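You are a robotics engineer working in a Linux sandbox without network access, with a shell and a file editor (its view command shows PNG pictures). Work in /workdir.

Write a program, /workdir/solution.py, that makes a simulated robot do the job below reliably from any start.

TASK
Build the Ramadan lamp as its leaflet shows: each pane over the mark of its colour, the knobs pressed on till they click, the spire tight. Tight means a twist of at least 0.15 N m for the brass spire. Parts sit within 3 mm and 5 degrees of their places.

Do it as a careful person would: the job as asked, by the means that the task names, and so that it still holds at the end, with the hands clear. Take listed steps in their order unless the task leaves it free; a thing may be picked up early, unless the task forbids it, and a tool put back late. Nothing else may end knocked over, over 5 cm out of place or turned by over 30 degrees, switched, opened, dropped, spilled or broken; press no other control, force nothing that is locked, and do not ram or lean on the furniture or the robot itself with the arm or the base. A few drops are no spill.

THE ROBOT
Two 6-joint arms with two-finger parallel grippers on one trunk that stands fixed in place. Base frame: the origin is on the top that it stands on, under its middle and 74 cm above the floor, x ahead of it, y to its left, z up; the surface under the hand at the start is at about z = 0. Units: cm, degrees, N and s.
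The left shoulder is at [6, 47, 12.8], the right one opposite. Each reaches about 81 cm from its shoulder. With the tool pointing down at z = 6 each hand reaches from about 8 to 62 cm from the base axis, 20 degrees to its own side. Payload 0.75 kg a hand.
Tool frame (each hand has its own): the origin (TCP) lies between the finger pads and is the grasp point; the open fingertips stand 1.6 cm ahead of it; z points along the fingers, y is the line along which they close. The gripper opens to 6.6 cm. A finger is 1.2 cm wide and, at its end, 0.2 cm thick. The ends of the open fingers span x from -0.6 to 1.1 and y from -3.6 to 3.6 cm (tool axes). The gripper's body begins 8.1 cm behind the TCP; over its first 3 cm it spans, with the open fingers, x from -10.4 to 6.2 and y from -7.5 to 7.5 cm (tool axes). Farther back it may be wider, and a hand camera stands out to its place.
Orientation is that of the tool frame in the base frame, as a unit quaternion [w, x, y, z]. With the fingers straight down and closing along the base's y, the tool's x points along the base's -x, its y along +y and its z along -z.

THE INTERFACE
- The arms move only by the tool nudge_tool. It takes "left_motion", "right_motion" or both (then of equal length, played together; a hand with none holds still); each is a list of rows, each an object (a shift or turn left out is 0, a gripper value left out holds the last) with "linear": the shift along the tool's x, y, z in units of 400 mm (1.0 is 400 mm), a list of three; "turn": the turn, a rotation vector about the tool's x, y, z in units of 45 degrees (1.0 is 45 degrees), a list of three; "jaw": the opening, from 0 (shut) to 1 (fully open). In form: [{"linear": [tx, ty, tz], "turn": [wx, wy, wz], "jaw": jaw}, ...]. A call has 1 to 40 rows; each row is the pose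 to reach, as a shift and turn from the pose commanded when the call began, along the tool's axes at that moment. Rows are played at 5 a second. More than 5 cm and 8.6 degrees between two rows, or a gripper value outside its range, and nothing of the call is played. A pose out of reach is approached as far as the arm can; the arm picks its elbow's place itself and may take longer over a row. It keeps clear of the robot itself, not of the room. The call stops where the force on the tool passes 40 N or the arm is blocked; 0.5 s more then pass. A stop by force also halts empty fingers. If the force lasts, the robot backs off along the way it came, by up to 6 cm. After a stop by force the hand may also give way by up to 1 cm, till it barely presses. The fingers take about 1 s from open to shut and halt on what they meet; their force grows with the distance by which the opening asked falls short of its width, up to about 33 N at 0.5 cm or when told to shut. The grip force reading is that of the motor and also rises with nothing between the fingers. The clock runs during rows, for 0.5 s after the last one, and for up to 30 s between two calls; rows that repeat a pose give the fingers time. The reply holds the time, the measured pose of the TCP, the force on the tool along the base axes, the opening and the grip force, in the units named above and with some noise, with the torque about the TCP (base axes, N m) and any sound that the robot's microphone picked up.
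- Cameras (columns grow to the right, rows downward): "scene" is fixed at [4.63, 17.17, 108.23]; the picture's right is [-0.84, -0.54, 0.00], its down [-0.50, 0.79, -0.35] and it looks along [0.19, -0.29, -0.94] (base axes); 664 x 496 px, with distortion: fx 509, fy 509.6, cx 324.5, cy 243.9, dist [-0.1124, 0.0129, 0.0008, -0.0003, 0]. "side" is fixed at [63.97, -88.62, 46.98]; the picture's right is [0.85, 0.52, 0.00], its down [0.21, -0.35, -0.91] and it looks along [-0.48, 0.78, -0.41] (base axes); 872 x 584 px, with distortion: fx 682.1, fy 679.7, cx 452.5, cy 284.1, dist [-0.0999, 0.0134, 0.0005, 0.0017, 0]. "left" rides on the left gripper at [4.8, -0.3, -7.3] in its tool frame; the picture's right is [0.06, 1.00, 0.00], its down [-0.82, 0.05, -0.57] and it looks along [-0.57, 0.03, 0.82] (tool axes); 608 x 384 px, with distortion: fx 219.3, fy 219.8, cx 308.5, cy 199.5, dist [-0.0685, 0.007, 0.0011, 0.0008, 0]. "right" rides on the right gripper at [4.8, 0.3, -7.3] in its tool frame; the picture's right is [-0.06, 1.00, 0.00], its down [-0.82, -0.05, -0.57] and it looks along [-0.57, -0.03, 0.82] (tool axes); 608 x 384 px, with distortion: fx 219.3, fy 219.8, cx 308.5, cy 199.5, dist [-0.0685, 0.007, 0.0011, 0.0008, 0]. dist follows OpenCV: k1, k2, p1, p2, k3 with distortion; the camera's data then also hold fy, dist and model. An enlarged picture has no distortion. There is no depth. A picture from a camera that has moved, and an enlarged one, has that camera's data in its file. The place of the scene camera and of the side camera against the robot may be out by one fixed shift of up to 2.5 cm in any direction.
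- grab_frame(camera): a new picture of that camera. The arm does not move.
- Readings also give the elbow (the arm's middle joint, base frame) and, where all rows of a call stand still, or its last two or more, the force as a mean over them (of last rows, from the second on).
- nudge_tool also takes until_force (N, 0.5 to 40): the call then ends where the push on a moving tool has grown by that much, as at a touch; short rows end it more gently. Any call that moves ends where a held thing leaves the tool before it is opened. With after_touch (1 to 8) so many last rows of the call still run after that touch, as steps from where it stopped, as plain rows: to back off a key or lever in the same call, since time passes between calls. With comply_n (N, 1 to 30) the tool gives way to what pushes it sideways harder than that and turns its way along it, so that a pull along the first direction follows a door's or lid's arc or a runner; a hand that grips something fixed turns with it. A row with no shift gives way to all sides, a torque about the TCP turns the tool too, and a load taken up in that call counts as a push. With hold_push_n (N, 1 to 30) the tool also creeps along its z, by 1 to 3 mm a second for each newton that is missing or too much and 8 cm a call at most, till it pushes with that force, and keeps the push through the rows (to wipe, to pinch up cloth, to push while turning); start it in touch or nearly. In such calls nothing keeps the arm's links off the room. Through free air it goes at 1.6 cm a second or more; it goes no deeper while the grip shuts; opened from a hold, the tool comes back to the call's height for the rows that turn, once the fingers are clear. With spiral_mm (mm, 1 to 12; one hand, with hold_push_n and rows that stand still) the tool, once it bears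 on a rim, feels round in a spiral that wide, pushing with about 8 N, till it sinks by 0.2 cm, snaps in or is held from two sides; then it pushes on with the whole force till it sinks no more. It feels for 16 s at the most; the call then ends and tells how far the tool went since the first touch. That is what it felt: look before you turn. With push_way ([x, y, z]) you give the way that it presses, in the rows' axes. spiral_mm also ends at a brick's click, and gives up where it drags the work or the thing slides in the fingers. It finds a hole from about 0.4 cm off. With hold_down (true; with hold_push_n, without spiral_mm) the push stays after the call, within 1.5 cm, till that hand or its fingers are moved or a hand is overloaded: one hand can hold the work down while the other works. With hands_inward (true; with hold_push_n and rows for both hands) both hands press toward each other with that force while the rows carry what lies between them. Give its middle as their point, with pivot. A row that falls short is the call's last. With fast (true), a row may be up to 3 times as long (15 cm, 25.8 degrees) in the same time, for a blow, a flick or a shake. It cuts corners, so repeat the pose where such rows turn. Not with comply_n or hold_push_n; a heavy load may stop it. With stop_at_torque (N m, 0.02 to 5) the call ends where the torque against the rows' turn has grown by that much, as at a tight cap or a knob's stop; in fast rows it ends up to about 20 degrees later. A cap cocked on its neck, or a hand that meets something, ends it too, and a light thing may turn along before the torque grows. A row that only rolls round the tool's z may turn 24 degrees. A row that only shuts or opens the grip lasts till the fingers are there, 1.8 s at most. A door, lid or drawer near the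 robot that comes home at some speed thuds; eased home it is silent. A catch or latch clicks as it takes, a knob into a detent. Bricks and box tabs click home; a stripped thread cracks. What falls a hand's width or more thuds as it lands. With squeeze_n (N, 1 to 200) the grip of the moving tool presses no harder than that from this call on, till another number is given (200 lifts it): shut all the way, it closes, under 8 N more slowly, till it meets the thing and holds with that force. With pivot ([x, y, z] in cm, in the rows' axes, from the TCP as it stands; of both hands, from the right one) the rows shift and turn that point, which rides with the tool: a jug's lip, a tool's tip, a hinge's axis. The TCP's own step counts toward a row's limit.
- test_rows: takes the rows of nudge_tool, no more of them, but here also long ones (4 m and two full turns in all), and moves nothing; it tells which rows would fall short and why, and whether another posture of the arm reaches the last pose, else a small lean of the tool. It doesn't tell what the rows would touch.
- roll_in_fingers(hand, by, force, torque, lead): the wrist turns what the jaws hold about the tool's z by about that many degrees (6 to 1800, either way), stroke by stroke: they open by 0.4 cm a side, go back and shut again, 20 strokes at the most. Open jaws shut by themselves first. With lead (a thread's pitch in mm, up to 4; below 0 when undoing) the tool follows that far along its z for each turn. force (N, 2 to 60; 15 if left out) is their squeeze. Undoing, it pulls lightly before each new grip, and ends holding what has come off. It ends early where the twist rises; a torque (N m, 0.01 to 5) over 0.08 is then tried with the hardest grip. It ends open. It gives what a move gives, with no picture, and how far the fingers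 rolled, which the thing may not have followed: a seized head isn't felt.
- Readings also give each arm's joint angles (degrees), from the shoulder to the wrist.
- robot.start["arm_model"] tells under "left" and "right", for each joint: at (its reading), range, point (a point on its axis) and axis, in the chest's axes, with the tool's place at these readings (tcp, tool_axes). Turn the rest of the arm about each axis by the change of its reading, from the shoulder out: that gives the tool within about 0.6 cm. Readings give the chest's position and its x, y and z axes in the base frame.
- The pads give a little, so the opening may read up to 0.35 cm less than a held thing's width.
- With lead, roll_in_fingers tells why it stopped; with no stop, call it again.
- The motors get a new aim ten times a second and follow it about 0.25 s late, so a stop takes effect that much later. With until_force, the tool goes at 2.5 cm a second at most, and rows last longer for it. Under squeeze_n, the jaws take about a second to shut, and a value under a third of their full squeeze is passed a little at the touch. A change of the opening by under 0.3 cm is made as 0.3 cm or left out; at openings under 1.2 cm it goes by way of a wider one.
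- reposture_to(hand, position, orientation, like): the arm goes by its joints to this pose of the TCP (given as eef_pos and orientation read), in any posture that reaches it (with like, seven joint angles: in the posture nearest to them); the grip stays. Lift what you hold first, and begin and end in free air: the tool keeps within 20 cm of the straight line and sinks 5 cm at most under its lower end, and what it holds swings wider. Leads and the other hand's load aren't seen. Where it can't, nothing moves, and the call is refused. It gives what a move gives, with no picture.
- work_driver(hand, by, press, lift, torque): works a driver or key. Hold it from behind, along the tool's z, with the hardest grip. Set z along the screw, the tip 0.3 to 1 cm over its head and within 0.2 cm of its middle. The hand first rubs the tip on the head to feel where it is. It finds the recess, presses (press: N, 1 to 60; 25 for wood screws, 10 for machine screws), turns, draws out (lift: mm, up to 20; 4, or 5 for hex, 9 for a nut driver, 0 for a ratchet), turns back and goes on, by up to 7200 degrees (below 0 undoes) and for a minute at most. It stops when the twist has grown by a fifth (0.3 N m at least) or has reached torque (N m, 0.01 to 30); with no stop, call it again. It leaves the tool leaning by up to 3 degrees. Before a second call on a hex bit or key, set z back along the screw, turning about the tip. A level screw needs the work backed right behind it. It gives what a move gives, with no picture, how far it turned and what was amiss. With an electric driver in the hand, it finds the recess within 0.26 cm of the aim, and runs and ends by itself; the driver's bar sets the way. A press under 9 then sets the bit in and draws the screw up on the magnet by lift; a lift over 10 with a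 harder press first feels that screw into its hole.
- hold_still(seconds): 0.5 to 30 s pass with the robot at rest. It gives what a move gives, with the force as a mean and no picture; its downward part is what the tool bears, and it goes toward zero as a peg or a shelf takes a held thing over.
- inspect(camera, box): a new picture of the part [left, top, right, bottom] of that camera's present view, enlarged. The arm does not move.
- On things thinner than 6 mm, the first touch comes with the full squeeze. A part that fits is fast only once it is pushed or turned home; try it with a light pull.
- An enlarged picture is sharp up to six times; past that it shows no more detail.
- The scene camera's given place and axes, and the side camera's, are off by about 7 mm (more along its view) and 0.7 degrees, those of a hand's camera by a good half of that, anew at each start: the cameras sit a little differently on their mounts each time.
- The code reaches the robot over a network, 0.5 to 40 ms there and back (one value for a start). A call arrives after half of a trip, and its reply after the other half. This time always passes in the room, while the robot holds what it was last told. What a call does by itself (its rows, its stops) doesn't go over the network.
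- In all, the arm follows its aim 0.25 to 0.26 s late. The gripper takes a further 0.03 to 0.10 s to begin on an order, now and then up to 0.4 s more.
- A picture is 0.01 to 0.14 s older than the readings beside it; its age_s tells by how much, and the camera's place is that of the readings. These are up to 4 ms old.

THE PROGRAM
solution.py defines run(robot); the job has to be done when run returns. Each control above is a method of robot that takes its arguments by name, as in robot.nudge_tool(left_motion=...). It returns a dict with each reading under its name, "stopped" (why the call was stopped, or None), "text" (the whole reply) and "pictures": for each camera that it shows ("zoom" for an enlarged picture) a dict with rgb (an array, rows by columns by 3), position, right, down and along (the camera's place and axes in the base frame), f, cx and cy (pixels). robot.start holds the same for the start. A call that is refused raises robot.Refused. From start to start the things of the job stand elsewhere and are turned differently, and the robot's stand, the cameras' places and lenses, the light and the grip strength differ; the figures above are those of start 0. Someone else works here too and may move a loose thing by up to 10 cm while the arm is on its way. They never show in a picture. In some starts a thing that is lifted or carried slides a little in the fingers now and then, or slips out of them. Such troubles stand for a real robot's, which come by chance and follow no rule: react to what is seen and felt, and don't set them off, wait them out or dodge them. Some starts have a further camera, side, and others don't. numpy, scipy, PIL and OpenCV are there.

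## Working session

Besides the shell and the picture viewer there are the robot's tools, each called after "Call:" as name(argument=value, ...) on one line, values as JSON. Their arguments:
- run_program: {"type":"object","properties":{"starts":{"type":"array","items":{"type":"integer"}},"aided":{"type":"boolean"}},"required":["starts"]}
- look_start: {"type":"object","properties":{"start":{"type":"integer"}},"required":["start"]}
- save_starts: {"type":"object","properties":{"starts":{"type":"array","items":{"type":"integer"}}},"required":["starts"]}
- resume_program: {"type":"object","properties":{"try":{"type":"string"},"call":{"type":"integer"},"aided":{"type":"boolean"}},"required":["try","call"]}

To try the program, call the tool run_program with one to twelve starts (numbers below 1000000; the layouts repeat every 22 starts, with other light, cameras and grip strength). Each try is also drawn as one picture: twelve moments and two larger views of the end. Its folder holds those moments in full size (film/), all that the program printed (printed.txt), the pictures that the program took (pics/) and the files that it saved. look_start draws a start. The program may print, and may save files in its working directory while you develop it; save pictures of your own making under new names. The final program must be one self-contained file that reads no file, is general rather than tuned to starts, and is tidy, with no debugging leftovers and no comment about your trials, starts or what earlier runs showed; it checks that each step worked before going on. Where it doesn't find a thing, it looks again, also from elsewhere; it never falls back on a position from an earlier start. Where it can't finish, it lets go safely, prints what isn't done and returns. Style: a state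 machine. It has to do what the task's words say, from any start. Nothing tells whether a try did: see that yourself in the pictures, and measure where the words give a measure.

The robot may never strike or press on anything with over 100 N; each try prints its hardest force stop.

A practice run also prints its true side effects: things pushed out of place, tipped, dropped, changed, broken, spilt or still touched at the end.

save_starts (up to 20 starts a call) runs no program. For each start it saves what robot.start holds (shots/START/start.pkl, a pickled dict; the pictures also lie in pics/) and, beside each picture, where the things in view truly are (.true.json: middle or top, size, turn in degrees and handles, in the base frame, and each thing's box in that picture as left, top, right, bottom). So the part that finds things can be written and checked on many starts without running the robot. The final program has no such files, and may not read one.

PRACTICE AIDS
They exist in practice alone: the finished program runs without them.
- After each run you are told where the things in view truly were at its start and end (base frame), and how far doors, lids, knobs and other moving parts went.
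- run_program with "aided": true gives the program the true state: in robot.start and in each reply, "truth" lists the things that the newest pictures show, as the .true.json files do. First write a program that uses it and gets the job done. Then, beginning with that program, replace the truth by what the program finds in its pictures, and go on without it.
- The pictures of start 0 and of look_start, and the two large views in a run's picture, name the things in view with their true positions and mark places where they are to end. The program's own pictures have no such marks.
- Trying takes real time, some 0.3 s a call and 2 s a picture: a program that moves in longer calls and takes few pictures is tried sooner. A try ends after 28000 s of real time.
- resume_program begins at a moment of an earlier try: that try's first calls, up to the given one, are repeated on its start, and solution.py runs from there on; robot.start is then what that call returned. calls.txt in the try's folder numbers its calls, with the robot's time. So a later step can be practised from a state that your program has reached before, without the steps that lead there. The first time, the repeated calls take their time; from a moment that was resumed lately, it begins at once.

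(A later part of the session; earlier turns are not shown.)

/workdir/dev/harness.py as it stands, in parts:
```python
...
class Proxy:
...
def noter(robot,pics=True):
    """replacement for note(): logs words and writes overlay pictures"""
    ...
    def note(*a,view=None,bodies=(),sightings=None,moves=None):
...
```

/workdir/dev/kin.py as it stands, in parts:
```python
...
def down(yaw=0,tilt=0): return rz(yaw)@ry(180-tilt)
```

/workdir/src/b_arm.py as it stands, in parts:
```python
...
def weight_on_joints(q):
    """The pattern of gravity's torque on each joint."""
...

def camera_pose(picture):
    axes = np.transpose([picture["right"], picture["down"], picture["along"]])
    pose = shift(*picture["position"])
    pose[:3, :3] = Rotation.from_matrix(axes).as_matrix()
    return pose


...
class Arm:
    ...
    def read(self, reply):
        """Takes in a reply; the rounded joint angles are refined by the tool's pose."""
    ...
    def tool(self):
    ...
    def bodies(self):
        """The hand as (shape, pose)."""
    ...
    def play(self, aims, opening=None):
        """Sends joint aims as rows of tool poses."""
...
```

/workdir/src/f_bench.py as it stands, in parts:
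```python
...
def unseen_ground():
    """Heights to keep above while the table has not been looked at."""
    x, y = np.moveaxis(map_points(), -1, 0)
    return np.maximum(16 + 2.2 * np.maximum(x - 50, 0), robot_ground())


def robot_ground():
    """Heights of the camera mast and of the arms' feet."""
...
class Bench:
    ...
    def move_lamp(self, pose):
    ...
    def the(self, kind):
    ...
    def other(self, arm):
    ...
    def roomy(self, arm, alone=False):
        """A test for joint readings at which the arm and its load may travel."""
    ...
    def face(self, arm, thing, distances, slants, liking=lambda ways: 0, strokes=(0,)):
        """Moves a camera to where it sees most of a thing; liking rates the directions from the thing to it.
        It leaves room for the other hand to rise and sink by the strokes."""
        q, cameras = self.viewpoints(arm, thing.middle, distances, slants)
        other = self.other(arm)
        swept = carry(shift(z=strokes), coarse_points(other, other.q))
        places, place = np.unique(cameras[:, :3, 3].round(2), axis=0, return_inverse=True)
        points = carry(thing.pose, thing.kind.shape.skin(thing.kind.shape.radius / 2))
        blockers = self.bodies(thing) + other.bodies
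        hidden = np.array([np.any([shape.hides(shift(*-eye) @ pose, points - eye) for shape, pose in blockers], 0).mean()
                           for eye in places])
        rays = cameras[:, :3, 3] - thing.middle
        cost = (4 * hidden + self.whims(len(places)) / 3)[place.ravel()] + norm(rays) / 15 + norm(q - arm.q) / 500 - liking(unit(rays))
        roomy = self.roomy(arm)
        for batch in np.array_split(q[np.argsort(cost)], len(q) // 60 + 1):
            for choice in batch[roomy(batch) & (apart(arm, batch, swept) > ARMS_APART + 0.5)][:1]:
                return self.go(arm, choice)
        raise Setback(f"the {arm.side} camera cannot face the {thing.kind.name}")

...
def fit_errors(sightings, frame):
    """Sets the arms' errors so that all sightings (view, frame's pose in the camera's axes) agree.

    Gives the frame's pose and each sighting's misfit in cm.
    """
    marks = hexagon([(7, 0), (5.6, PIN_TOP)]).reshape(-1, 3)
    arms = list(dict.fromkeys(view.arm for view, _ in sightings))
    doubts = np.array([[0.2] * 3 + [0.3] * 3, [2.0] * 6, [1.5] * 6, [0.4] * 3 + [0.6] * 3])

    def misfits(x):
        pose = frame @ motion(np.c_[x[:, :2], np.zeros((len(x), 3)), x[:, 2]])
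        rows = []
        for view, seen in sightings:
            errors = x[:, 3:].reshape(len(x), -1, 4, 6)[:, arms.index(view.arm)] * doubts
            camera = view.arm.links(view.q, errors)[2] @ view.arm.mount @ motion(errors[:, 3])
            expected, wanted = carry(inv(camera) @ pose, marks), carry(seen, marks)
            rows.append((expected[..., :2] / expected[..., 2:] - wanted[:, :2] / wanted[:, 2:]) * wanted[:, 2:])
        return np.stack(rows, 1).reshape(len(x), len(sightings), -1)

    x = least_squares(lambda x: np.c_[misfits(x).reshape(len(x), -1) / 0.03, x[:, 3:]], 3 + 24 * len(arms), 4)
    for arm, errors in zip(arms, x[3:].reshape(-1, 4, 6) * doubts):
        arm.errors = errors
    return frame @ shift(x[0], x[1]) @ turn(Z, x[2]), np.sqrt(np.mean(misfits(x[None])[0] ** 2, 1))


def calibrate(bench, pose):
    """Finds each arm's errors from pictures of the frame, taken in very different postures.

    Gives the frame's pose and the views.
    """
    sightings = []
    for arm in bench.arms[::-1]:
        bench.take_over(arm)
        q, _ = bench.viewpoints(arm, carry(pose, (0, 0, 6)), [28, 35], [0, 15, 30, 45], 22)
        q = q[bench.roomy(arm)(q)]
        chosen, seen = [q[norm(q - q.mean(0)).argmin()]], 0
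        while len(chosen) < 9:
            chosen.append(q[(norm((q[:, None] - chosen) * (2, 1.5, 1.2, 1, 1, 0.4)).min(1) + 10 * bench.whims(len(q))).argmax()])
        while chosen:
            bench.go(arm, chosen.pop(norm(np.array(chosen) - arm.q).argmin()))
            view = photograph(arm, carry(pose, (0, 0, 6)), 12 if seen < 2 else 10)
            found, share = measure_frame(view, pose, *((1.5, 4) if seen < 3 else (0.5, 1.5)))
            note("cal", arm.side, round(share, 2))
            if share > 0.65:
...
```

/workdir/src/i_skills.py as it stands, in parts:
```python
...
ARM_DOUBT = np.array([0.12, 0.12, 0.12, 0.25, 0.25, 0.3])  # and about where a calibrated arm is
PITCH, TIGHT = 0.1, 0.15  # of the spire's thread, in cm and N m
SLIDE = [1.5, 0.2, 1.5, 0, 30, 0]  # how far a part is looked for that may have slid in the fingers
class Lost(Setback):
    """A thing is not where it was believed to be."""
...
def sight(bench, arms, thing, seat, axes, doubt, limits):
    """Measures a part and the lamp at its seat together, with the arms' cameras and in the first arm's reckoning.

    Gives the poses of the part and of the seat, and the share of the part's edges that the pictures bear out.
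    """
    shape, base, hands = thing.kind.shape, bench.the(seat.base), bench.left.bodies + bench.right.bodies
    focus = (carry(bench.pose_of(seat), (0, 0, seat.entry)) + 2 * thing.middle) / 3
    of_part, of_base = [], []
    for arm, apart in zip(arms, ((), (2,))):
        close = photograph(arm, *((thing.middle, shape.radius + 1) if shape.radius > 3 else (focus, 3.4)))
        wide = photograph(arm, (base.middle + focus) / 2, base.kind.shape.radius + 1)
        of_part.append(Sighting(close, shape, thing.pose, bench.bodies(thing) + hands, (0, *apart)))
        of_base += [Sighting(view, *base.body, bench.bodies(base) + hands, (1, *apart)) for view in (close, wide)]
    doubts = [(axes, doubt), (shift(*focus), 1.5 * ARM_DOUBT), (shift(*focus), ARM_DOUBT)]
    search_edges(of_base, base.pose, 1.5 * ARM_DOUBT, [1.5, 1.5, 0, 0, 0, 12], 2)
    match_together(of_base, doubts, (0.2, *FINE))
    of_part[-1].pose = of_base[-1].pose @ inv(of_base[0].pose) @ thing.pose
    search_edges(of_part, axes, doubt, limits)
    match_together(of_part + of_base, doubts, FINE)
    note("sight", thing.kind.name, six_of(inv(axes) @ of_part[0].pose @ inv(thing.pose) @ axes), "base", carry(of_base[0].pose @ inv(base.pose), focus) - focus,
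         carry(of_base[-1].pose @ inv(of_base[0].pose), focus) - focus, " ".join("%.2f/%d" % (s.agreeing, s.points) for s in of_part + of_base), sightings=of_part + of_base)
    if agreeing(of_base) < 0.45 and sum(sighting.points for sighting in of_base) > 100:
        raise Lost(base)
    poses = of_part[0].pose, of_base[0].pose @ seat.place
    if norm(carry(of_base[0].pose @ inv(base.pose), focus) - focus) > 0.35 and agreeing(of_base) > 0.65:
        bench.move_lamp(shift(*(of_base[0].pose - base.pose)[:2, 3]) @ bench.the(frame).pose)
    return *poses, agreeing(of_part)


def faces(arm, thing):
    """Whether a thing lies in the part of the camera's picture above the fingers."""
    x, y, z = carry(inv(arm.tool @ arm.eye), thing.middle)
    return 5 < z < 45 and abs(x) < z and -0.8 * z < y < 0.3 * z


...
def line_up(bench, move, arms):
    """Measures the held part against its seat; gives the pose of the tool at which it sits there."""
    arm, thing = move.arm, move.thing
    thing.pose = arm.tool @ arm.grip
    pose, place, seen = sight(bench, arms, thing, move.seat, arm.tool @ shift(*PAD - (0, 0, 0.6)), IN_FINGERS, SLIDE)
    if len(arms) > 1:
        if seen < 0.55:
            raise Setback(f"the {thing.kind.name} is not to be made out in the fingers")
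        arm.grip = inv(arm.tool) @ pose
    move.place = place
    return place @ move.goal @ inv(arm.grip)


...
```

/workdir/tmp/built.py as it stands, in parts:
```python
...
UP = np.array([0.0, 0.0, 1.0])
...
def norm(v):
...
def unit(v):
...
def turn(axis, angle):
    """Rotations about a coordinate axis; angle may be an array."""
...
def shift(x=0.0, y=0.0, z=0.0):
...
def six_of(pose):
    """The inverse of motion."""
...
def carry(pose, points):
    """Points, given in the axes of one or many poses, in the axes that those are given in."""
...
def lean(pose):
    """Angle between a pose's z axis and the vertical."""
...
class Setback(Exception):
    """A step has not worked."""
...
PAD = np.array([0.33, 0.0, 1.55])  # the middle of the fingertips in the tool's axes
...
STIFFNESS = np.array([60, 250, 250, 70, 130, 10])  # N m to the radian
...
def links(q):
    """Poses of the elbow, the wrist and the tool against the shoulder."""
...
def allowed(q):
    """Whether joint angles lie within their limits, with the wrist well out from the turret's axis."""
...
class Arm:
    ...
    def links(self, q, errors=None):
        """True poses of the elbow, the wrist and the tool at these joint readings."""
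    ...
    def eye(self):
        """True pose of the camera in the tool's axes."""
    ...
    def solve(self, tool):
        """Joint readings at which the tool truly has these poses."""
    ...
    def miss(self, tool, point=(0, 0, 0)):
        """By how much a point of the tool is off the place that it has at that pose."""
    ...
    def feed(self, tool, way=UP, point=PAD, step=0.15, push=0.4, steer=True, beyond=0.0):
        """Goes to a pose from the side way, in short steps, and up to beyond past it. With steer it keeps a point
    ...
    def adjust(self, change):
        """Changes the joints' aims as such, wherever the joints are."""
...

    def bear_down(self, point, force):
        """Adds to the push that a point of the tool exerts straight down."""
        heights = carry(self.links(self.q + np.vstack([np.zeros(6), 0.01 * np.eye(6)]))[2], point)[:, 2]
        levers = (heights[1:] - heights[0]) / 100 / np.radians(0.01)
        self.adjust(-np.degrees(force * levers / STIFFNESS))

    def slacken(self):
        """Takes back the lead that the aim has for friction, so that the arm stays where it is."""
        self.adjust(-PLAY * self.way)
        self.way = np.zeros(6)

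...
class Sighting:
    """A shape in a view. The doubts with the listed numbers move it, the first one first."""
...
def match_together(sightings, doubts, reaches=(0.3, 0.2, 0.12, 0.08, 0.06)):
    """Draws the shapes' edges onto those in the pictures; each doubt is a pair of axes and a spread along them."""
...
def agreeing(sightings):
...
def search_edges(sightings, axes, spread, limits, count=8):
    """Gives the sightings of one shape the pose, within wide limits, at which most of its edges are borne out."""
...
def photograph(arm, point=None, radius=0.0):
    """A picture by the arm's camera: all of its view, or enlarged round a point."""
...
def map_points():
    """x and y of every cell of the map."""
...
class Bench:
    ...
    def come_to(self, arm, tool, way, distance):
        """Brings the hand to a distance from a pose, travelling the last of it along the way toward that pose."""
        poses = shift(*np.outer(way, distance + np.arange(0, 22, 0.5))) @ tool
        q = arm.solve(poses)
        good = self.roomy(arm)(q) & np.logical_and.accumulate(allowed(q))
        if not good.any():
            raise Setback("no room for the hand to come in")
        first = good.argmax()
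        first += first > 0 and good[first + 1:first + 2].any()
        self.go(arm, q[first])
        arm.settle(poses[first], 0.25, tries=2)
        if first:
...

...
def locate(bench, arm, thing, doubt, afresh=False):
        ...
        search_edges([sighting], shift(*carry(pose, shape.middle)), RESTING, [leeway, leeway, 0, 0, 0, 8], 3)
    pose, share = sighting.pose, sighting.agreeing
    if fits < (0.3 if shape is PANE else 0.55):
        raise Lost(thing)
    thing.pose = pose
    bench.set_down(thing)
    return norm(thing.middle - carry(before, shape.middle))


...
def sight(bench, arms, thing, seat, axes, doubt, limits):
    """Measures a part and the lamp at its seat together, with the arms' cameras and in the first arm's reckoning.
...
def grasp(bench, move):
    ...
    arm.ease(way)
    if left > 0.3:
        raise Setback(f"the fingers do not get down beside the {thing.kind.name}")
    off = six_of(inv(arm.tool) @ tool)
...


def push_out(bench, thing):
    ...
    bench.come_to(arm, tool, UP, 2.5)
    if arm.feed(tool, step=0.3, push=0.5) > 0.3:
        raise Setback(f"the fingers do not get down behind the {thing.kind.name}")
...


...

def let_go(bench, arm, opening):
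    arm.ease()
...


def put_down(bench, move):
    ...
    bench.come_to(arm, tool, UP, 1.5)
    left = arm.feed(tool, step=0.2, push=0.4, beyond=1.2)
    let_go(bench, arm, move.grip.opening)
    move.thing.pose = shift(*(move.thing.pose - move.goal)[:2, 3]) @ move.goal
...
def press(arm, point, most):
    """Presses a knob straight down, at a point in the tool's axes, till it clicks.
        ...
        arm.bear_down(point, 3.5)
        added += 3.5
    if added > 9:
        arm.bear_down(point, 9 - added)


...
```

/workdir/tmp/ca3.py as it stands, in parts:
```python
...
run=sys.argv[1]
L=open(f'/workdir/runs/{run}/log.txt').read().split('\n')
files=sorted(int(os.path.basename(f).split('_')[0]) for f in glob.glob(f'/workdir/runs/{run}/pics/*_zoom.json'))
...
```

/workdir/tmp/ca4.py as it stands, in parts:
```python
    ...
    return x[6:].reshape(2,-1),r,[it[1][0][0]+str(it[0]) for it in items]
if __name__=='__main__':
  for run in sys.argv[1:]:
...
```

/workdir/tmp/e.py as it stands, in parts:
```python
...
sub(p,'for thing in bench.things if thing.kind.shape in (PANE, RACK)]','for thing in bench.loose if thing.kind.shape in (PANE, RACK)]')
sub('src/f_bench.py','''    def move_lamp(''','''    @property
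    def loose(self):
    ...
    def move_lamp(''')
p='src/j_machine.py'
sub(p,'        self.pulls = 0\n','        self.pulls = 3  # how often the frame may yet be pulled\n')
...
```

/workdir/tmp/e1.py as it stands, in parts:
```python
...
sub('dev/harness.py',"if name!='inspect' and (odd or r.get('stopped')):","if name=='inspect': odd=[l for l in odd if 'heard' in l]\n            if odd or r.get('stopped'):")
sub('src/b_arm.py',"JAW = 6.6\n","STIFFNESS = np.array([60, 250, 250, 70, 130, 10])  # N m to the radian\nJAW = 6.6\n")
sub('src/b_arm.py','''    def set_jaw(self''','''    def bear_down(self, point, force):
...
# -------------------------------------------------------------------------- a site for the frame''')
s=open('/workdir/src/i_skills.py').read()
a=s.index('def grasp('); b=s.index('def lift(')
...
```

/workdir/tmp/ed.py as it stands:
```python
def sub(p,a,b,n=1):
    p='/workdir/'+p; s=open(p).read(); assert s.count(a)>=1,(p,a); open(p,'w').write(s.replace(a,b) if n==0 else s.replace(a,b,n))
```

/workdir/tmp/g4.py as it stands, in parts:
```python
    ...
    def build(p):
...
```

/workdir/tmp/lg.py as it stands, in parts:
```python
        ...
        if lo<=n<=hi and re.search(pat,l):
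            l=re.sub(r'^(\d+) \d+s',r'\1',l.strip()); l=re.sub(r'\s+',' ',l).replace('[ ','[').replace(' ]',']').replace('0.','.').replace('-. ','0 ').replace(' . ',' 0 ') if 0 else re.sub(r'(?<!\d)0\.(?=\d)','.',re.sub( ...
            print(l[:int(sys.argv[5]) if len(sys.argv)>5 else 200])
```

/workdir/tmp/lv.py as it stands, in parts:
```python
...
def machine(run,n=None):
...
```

```bash
cd /workdir/tmp; cp -r ../src src_ctx7; python - <<'EOF'
from ed import sub
sub('src/f_bench.py',"[2.0] * 6, [1.5] * 6,","[2.0] * 6, [0.4] * 6,")
sub('src/f_bench.py',"        q = q[bench.roomy(arm)(q)]\n        chosen","        q = q[bench.roomy(arm)(q) & ~balanced(q)]\n        chosen")
sub('src/f_bench.py',"+ norm(rays) / 15 + norm(q - arm.q) / 500 - liking(unit(rays))\n","+ norm(rays) / 15 - liking(unit(rays))\n        cost += norm(q - arm.q) / 500 + balanced(q)\n")
sub('src/b_arm.py','''def camera_pose(''','''def balanced(q):
    """Whether the arm leans so far back that its weight no longer takes up the shoulder's play."""
    return weight_on_joints(q)[..., 1] < 0.22


def camera_pose(''')
sub('src/f_bench.py',"""    x, y = np.moveaxis(map_points(), -1, 0)
    return np.maximum(16 + 2.2 * np.maximum(x - 50, 0), robot_ground())""","""    return np.maximum(16 + 2.2 * np.maximum(map_points()[..., 0] - 50, 0), robot_ground())""")
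s=open('/workdir/src/i_skills.py').read()
a=s.index("    of_part, of_base = [], []"); b=s.index("def faces(")
s=s[:a]+'''    landmarks = [(base, ())] + ([(bench.the(collar), (3,))] if seat.kind is knob else [])
    of_part, groups = [], []
    for arm, apart in zip(arms, ((), (2,))):
        close = photograph(arm, *((thing.middle, shape.radius + 1) if shape.radius > 3 else (focus, 3.4)))
        wide = photograph(arm, (base.middle + focus) / 2, base.kind.shape.radius + 1)
        of_part.append(Sighting(close, shape, thing.pose, bench.bodies(thing) + hands, (0, *apart)))
        groups.append([Sighting(view, *mark.body, bench.bodies(mark) + hands, (*own, 1, *apart))
                       for mark, own in landmarks for view in (close, wide)])
    of_lamp, first, last = sum(groups, []), groups[0][0], groups[-1][0]
    doubts = [(axes, doubt), (shift(*focus), 1.5 * ARM_DOUBT), (shift(*focus), ARM_DOUBT), (base.pose, COLLAR_PLAY)]
    search_edges(of_lamp, base.pose, 1.5 * ARM_DOUBT, [1.5, 1.5, 0, 0, 0, 12], 2)
    for group in groups:
        if agreeing(group) < 0.7 and sum(sighting.points for sighting in group) > 120:
            search_edges(group, shift(*focus), 1.5 * ARM_DOUBT, [0.6, 0.6, 0.5, 0, 0, 0], 3)
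    match_together(of_lamp, doubts, (0.2, *FINE))
    of_part[-1].pose = last.pose @ inv(first.pose) @ thing.pose
    search_edges(of_part, axes, doubt, limits)
    match_together(of_part + of_lamp, doubts, FINE)
    note("sight", thing.kind.name, six_of(inv(axes) @ of_part[0].pose @ inv(thing.pose) @ axes), "base", carry(first.pose @ inv(base.pose), focus) - focus,
         carry(last.pose @ inv(first.pose), focus) - focus, " ".join("%.2f/%d" % (s.agreeing, s.points) for s in of_part + of_lamp), sightings=of_part + of_lamp)
    if agreeing(of_lamp) < 0.45 and sum(sighting.points for sighting in of_lamp) > 100:
        raise Lost(base)
    if norm(carry(first.pose @ inv(base.pose), focus) - focus) > 0.35 and agreeing(of_lamp) > 0.65:
        bench.move_lamp(shift(*(first.pose - base.pose)[:2, 3]) @ bench.the(frame).pose)
    return of_part[0].pose, first.pose @ seat.place, agreeing(of_part)


'''+s[b:]
s=s.replace("""PITCH, TIGHT =""","""COLLAR_PLAY = np.array([0.08, 0.08, 0.02, 0.1, 0.1, 0.6])  # on its pins
PITCH, TIGHT =""")
open('/workdir/src/i_skills.py','w').write(s)
EOF
cat > sg.py <<'EOF'
"""replays knob sights offline: sg.py run [calls]"""
from lv import *
import i_skills,a_geometry
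def replay(run,n,pics=False):
    m=machine(run,n); b=m.bench; mv=m.move; arm=mv.arm; other=b.other(arm)
    if arm.held is None: return
    vs=[view(run,k,b,width=w,side=a.side) for k,a,w in ((n-3,arm,arm.width),(n-2,arm,arm.width),(n-1,other,6.6),(n,other,6.6))]
    if any(v is None for v in vs): return
    arm.q,other.q,other.width=vs[0].q,vs[2].q,6.6
    it=iter(vs); i_skills.photograph=lambda *a:next(it)
    got=[]; a_geometry.LISTENERS[:]=[lambda *a,**k:got.append((a,k))]
    try: line_up(b,mv,[arm,other]); e=''
    except Setback as t: e=str(t); mv.place=None
    a,k=got[-1]
    if pics:
        class R: pass
        R.n=n; R.t=0; noter(R,1)(*a,**k)
    return a,(six_of(inv(mv.goal)@inv(mv.place)@arm.tool@arm.grip) if mv.place is not None else e)
if __name__=='__main__':
  run=sys.argv[1]; L=open(f'/workdir/runs/{run}/log.txt').read().split('\n')
  for i,l in enumerate(L):
    k=re.match(r'(\d+) \d+s sight knob',l)
    if not k or len(re.findall(r'\d/\d',l))<6 or (sys.argv[2:] and k.group(1) not in sys.argv[2:]): continue
    r=replay(run,int(k.group(1)),bool(sys.argv[2:]))
    if r is None or ' off ' not in L[i+1] and 'made out' not in L[i+1]: continue
    old=re.findall(r'(\d\.\d\d)/(\d+)',l)
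    f=lambda s:re.sub(r'(?<!\d)0\.(?=\d)','.',re.sub(r'\s+',' ',s))
    print(k.group(1),f('OLD '+' '.join(L[i+1].split('[')[-1].split()[:3])+' '+' '.join(a for a,_ in old[:4])+' NEW '+str(r[1][:3] if not isinstance(r[1],str) else r[1])+' '+' '.join(r[0][-1].split()[:6])),flush=True)
EOF
python sg.py 040_start7 > o1.txt & python sg.py 040_start1 > o2.txt; wait; cat o1.txt o2.txt
```

```text
Traceback (most recent call last):
  File "/workdir/tmp/sg.py", line 24, in <module>
    r=replay(run,int(k.group(1)),bool(sys.argv[2:]))
  File "/workdir/tmp/sg.py", line 7, in replay
    vs=[view(run,k,b,width=w,side=a.side) for k,a,w in ((n-3,arm,arm.width),(n-2,arm,arm.width),(n-1,other,6.6),(n,other,6.6))]
        ~~~~^^^^^^^^^^^^^^^^^^^^^^^^^^^^^
  File "/workdir/tmp/lv.py", line 14, in view
    n=files[calls.index(n)]
            ~~~~~~~~~~~^^^
ValueError: 928 is not in list
Traceback (most recent call last):
  File "/workdir/tmp/sg.py", line 24, in <module>
    r=replay(run,int(k.group(1)),bool(sys.argv[2:]))
  File "/workdir/tmp/sg.py", line 7, in replay
    vs=[view(run,k,b,width=w,side=a.side) for k,a,w in ((n-3,arm,arm.width),(n-2,arm,arm.width),(n-1,other,6.6),(n,other,6.6))]
        ~~~~^^^^^^^^^^^^^^^^^^^^^^^^^^^^^
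  File "/workdir/tmp/lv.py", line 14, in view
    n=files[calls.index(n)]
            ~~~~~~~~~~~^^^
ValueError: 1205 is not in list
```

```bash
cd /workdir/tmp; python - <<'EOF'
from ed import sub
sub('tmp/sg.py',"for k,a,w in ((n-3,arm,arm.width),(n-2,arm,arm.width),(n-1,other,6.6),(n,other,6.6))]","for k,(a,w) in zip([int(l.split()[0]) for l in open(f'/workdir/runs/{run}/calls.txt') if 'inspect' in l and int(l.split()[0])<=n][-4:],[(arm,arm.width)]*2+[(other,6.6)]*2)]")
EOF
python sg.py 040_start7 > o1.txt & python sg.py 040_start1 > o2.txt; wait; cat o1.txt o2.txt
```

```text
930 OLD -.5 -.16 1.83 .76 .37 .46 .54 NEW [ .22 -.05 1.76] .80/148 .78/162 .64/107 .84/244 .96/123 .97/177
936 OLD -.08 .17 1.86 .73 .39 .55 .58 NEW [.7 .16 1.86] .77/148 .78/153 .65/124 .85/241 .96/127 .97/227
958 OLD 1.01 .05 -.32 .00 .74 .19 .20 NEW [1.04 .38 .04] .00/0 .68/90 .70/75 .85/109 .29/79 .58/237
973 OLD -.64 -0. 1.18 .79 .37 .74 .53 NEW [-.17 .11 1.14] .79/146 .78/159 .51/200 .55/184 .96/132 .89/266
980 OLD .16 -.09 1.87 .81 .33 .50 .53 NEW [.73 .02 1.88] .81/146 .75/155 .69/114 .86/251 .96/123 .97/212
995 OLD .01 -.01 .94 .76 .44 .43 .45 NEW [.52 .09 .96] .80/147 .76/158 .70/271 .72/133 .95/139 .82/297
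1016 OLD -.02 -.27 .92 .74 .44 .39 .46 NEW [ .39 -.02 .96] .78/129 .78/157 .65/255 .64/107 .92/197 .76/332
1034 OLD 1034 1106s SETBACK .69 .41 .51 .57 NEW [11.06 6.73 .94] .79/146 .81/147 .62/240 .73/102 .91/197 .72/341
1048 OLD .08 -.1 1.47 .79 .82 .68 .87 NEW [ .08 -.1 1.47] .79/147 .80/151 .69/145 .88/381 .97/231 .91/288
1054 OLD -.04 .18 1.56 .77 .77 .72 .89 NEW [-.03 .17 1.57] .80/146 .76/153 .73/171 .88/426 .97/241 .94/295
1074 OLD .02 .02 .11 .70 .75 .75 .89 NEW [.04 .01 .14] .75/146 .77/155 .73/132 .90/451 .91/260 .95/271
1185 OLD -.1 .15 1.28 .57 .75 .79 .80 NEW [-.04 .15 1.43] .80/151 .71/158 .79/172 .81/224 .97/170 .96/336
1209 OLD -.09 -.02 -.02 .44 .85 .72 .85 NEW [-.02 -.03 .15] .72/149 .74/124 .72/76 .87/228 .96/221 .94/332
1310 OLD .13 .06 1.98 .89 .62 .65 .92 NEW [.22 .05 1.98] .89/181 .80/136 .65/136 .91/343 .87/225 .95/280
1330 OLD .08 -.05 .07 .80 .71 .92 .96 NEW [ .19 -.06 .14] .86/115 .77/141 .93/84 .96/371 .95/157 .94/161
1411 OLD .01 -.07 .9 .29 .77 .34 .62 NEW [.09 .01 1.34] .72/139 .72/177 .73/51 .77/77 .93/67 .95/155
1438 OLD .45 .23 0. .45 .74 .47 .48 NEW [-.04 .03 .14] .75/140 .72/130 .73/69 .69/102 .92/68 .95/167
1463 OLD 1463 1566s SETBACK .26 .70 .37 .52 NEW [6.09 1.66 .81] .50/124 .67/153 .70/71 .58/127 .91/64 .95/154
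1480 OLD .33 -.54 1.71 .74 .79 .30 .49 NEW [ .34 -.5 1.84] .74/133 .78/156 .37/182 .51/245 .91/83 .93/184
1486 OLD -.04 .08 1.51 .67 .79 .65 .55 NEW [-.03 .13 1.6 ] .69/133 .78/152 .50/85 .42/139 .93/81 .94/169
1508 OLD -.04 -.05 .05 .67 .75 .80 .83 NEW [-0. -.03 .17] .69/137 .71/113 .72/62 .80/106 .93/70 .95/191
1592 OLD -.24 -.19 1.15 .28 .76 .00 .33 NEW [-.08 -.12 1.41] .75/141 .77/174 .67/10 .75/49 .93/62 .96/146
1618 OLD .32 .18 -.02 .45 .70 .58 .42 NEW [.01 .05 .12] .72/141 .70/125 .34/125 .47/228 .92/70 .95/160
1207 OLD .25 .07 1.6 .76 .83 .61 .74 NEW [.25 .07 1.59] .76/142 .82/148 .59/94 .70/193 .92/143 .97/266
1226 OLD -.03 0. .56 .70 .83 .59 .68 NEW [-.03 0. .6 ] .74/142 .86/148 .63/53 .71/165 .96/188 .97/306
1249 OLD -.02 -0. .55 .69 .86 .44 .70 NEW [-.01 0. .58] .74/142 .85/147 .48/51 .72/168 .96/184 .97/304
1276 OLD .01 -.05 .15 .73 .83 .58 .76 NEW [ .01 -.04 .14] .76/142 .84/145 .55/32 .73/163 .95/191 .93/306
1328 OLD -.14 -.05 1.19 .67 .84 .74 .73 NEW [-.16 -.06 1.19] .67/124 .77/163 .76/203 .70/301 .91/108 .92/192
1351 OLD -0. .05 .14 .67 .75 .76 .76 NEW [-.02 .05 .14] .65/126 .77/162 .77/195 .78/325 .91/104 .92/199
1452 OLD -.13 -.08 1.62 .74 .86 .78 .73 NEW [-.13 -.08 1.62] .75/138 .87/149 .78/178 .72/316 .92/180 .93/187
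1470 OLD 0. .01 .09 .76 .85 .81 .75 NEW [-.01 .01 .12] .75/139 .85/150 .79/186 .77/315 .92/208 .93/199
1528 OLD -.3 .01 1.45 .63 .76 .74 .66 NEW [-.33 -.03 1.46] .65/136 .78/150 .80/41 .68/74 .93/68 .92/137
1547 OLD .02 -.02 .12 .75 .80 .72 .66 NEW [-.02 -.05 .13] .68/135 .78/148 .72/77 .67/131 .94/75 .95/153
1599 OLD -.36 .03 2.21 .70 .82 .17 .41 NEW [-.3 .08 2.18] .66/125 .78/150 .55/10 .52/37 .86/64 .88/117
1621 OLD .04 -.01 .09 .78 .83 .57 .63 NEW [ .03 -.02 .15] .69/124 .76/149 .50/9 .56/43 .90/74 .94/132
1750 OLD .06 -.04 1.63 .76 .61 .69 .93 NEW [ .1 -.04 1.58] .83/175 .82/152 .69/51 .93/353 .81/178 .94/292
1756 OLD .16 0. 1.64 .85 .81 .63 .91 NEW [.15 0. 1.63] .86/175 .83/153 .63/46 .93/412 .92/69 .95/176
1775 OLD -.01 -.01 .12 .83 .57 .94 .94 NEW [ .02 -.01 .13] .82/106 .81/150 .94/91 .95/518 .94/135 .94/179
```

```bash
cd /workdir/tmp; python - <<'EOF'
from ed import sub
s=open('/workdir/src/b_arm.py').read()
a=s.index("    def bear_down("); b=s.index("    def slacken(")
s=s[:a]+'''    def softness(self, point):
        """How far the joints' aims have to change for each newton that a point of the tool is to exert along x, y and z."""
        places = carry(self.links(self.q + np.vstack([np.zeros(6), 0.01 * np.eye(6)]))[2], point)
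        return np.degrees((places[1:] - places[0]).T / 100 / np.radians(0.01) / STIFFNESS)

    def bear_down(self, point, force):
        """Adds to the push that a point of the tool exerts straight down."""
        self.adjust(-force * self.softness(point)[Z])

    def sway(self, point, force):
        """Lets a push circle about its direction, with up to that force sideways, to free what binds."""
        sideways = turn(Z, 40 * np.arange(18))[:, :3, 0] * force * np.sin(np.linspace(0.3, np.pi, 18))[:, None]
        self.play(self.aim + sideways @ self.softness(point))

'''+s[b:]
open('/workdir/src/b_arm.py','w').write(s)
sub('src/i_skills.py','''        added += 3.5
''','''        added += 3.5
        if arm.force[2] > 21 and not arm.clicked:
            arm.sway(point, 6)
''')
sub('src/i_skills.py',"    if left > 0.3:\n        raise Setback(f\"the fingers do not get down beside","    if left > 0.5:\n        raise Setback(f\"the fingers do not get down beside")
sub('src/i_skills.py',"if arm.feed(tool, step=0.3, push=0.5) > 0.3:","if arm.feed(tool, step=0.3, push=0.5) > 0.5:")
sub('src/f_bench.py','''        poses = shift(*np.outer(way, distance + np.arange(0, 22, 0.5))) @ tool
        q = arm.solve(poses)
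        good = self.roomy(arm)(q) & np.logical_and.accumulate(allowed(q))
        if not good.any():
            raise Setback("no room for the hand to come in")
''','''        for rise in (way, UP):
            poses = shift(*np.outer(rise, np.arange(0, 22, 0.5))) @ shift(*way * distance) @ tool
            q = arm.solve(poses)
            good = self.roomy(arm)(q) & np.logical_and.accumulate(allowed(q))
            if good.any():
                break
        else:
            arm.sore.append(arm.solve(tool))
            raise Setback("no room for the hand to come in")
''')
sub('src/i_skills.py','def let_go(bench, arm, opening)','def let_go(arm, opening)')
for f in ('src/i_skills.py','src/j_machine.py'): sub(f,'let_go(bench, arm','let_go(arm',0)
sub('src/i_skills.py','''    pose, share = sighting.pose, sighting.agreeing
    note("locate", thing.kind.name, round(fits, 2), round(share, 2), carry(pose, shape.middle), round(lean(pose)), view=view, bodies=[(shape, pose)])''','''    note("locate", thing.kind.name, round(fits, 2), round(sighting.agreeing, 2), carry(sighting.pose, shape.middle), round(lean(sighting.pose)), view=view, bodies=[(shape, sighting.pose)])''')
sub('src/i_skills.py','''        raise Lost(thing)
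    thing.pose = pose
''','''        raise Lost(thing)
    thing.pose = sighting.pose
''')
sub('src/i_skills.py','''    left = arm.feed(tool, step=0.2, push=0.4, beyond=1.2)
    note("put", round(left, 2), arm.force)''','''    arm.feed(tool, step=0.2, push=0.4, beyond=1.2)
    note("put", arm.miss(tool, PAD), arm.force)''')
EOF
cd ..; python build.py tmp/built.py
cat solution.py
```

```text
unused: []
2273 lines; longest 138
import sys; sys.path.insert(0,'/workdir/dev')
from drive import *
def run(robot):
    real,count=j_machine.press,[0]
    def press(*a):
        count[0]+=1
        if count[0] not in (2,5): real(*a)
    j_machine.press=press
    go(robot,pics=1)
```

```bash
cd /workdir; sed -i 's/not in (2,5)/not in (2,)/' solution.py; cat solution.py | tail -4
```

```text
        count[0]+=1
        if count[0] not in (2,): real(*a)
    j_machine.press=press
    go(robot,pics=1)
```

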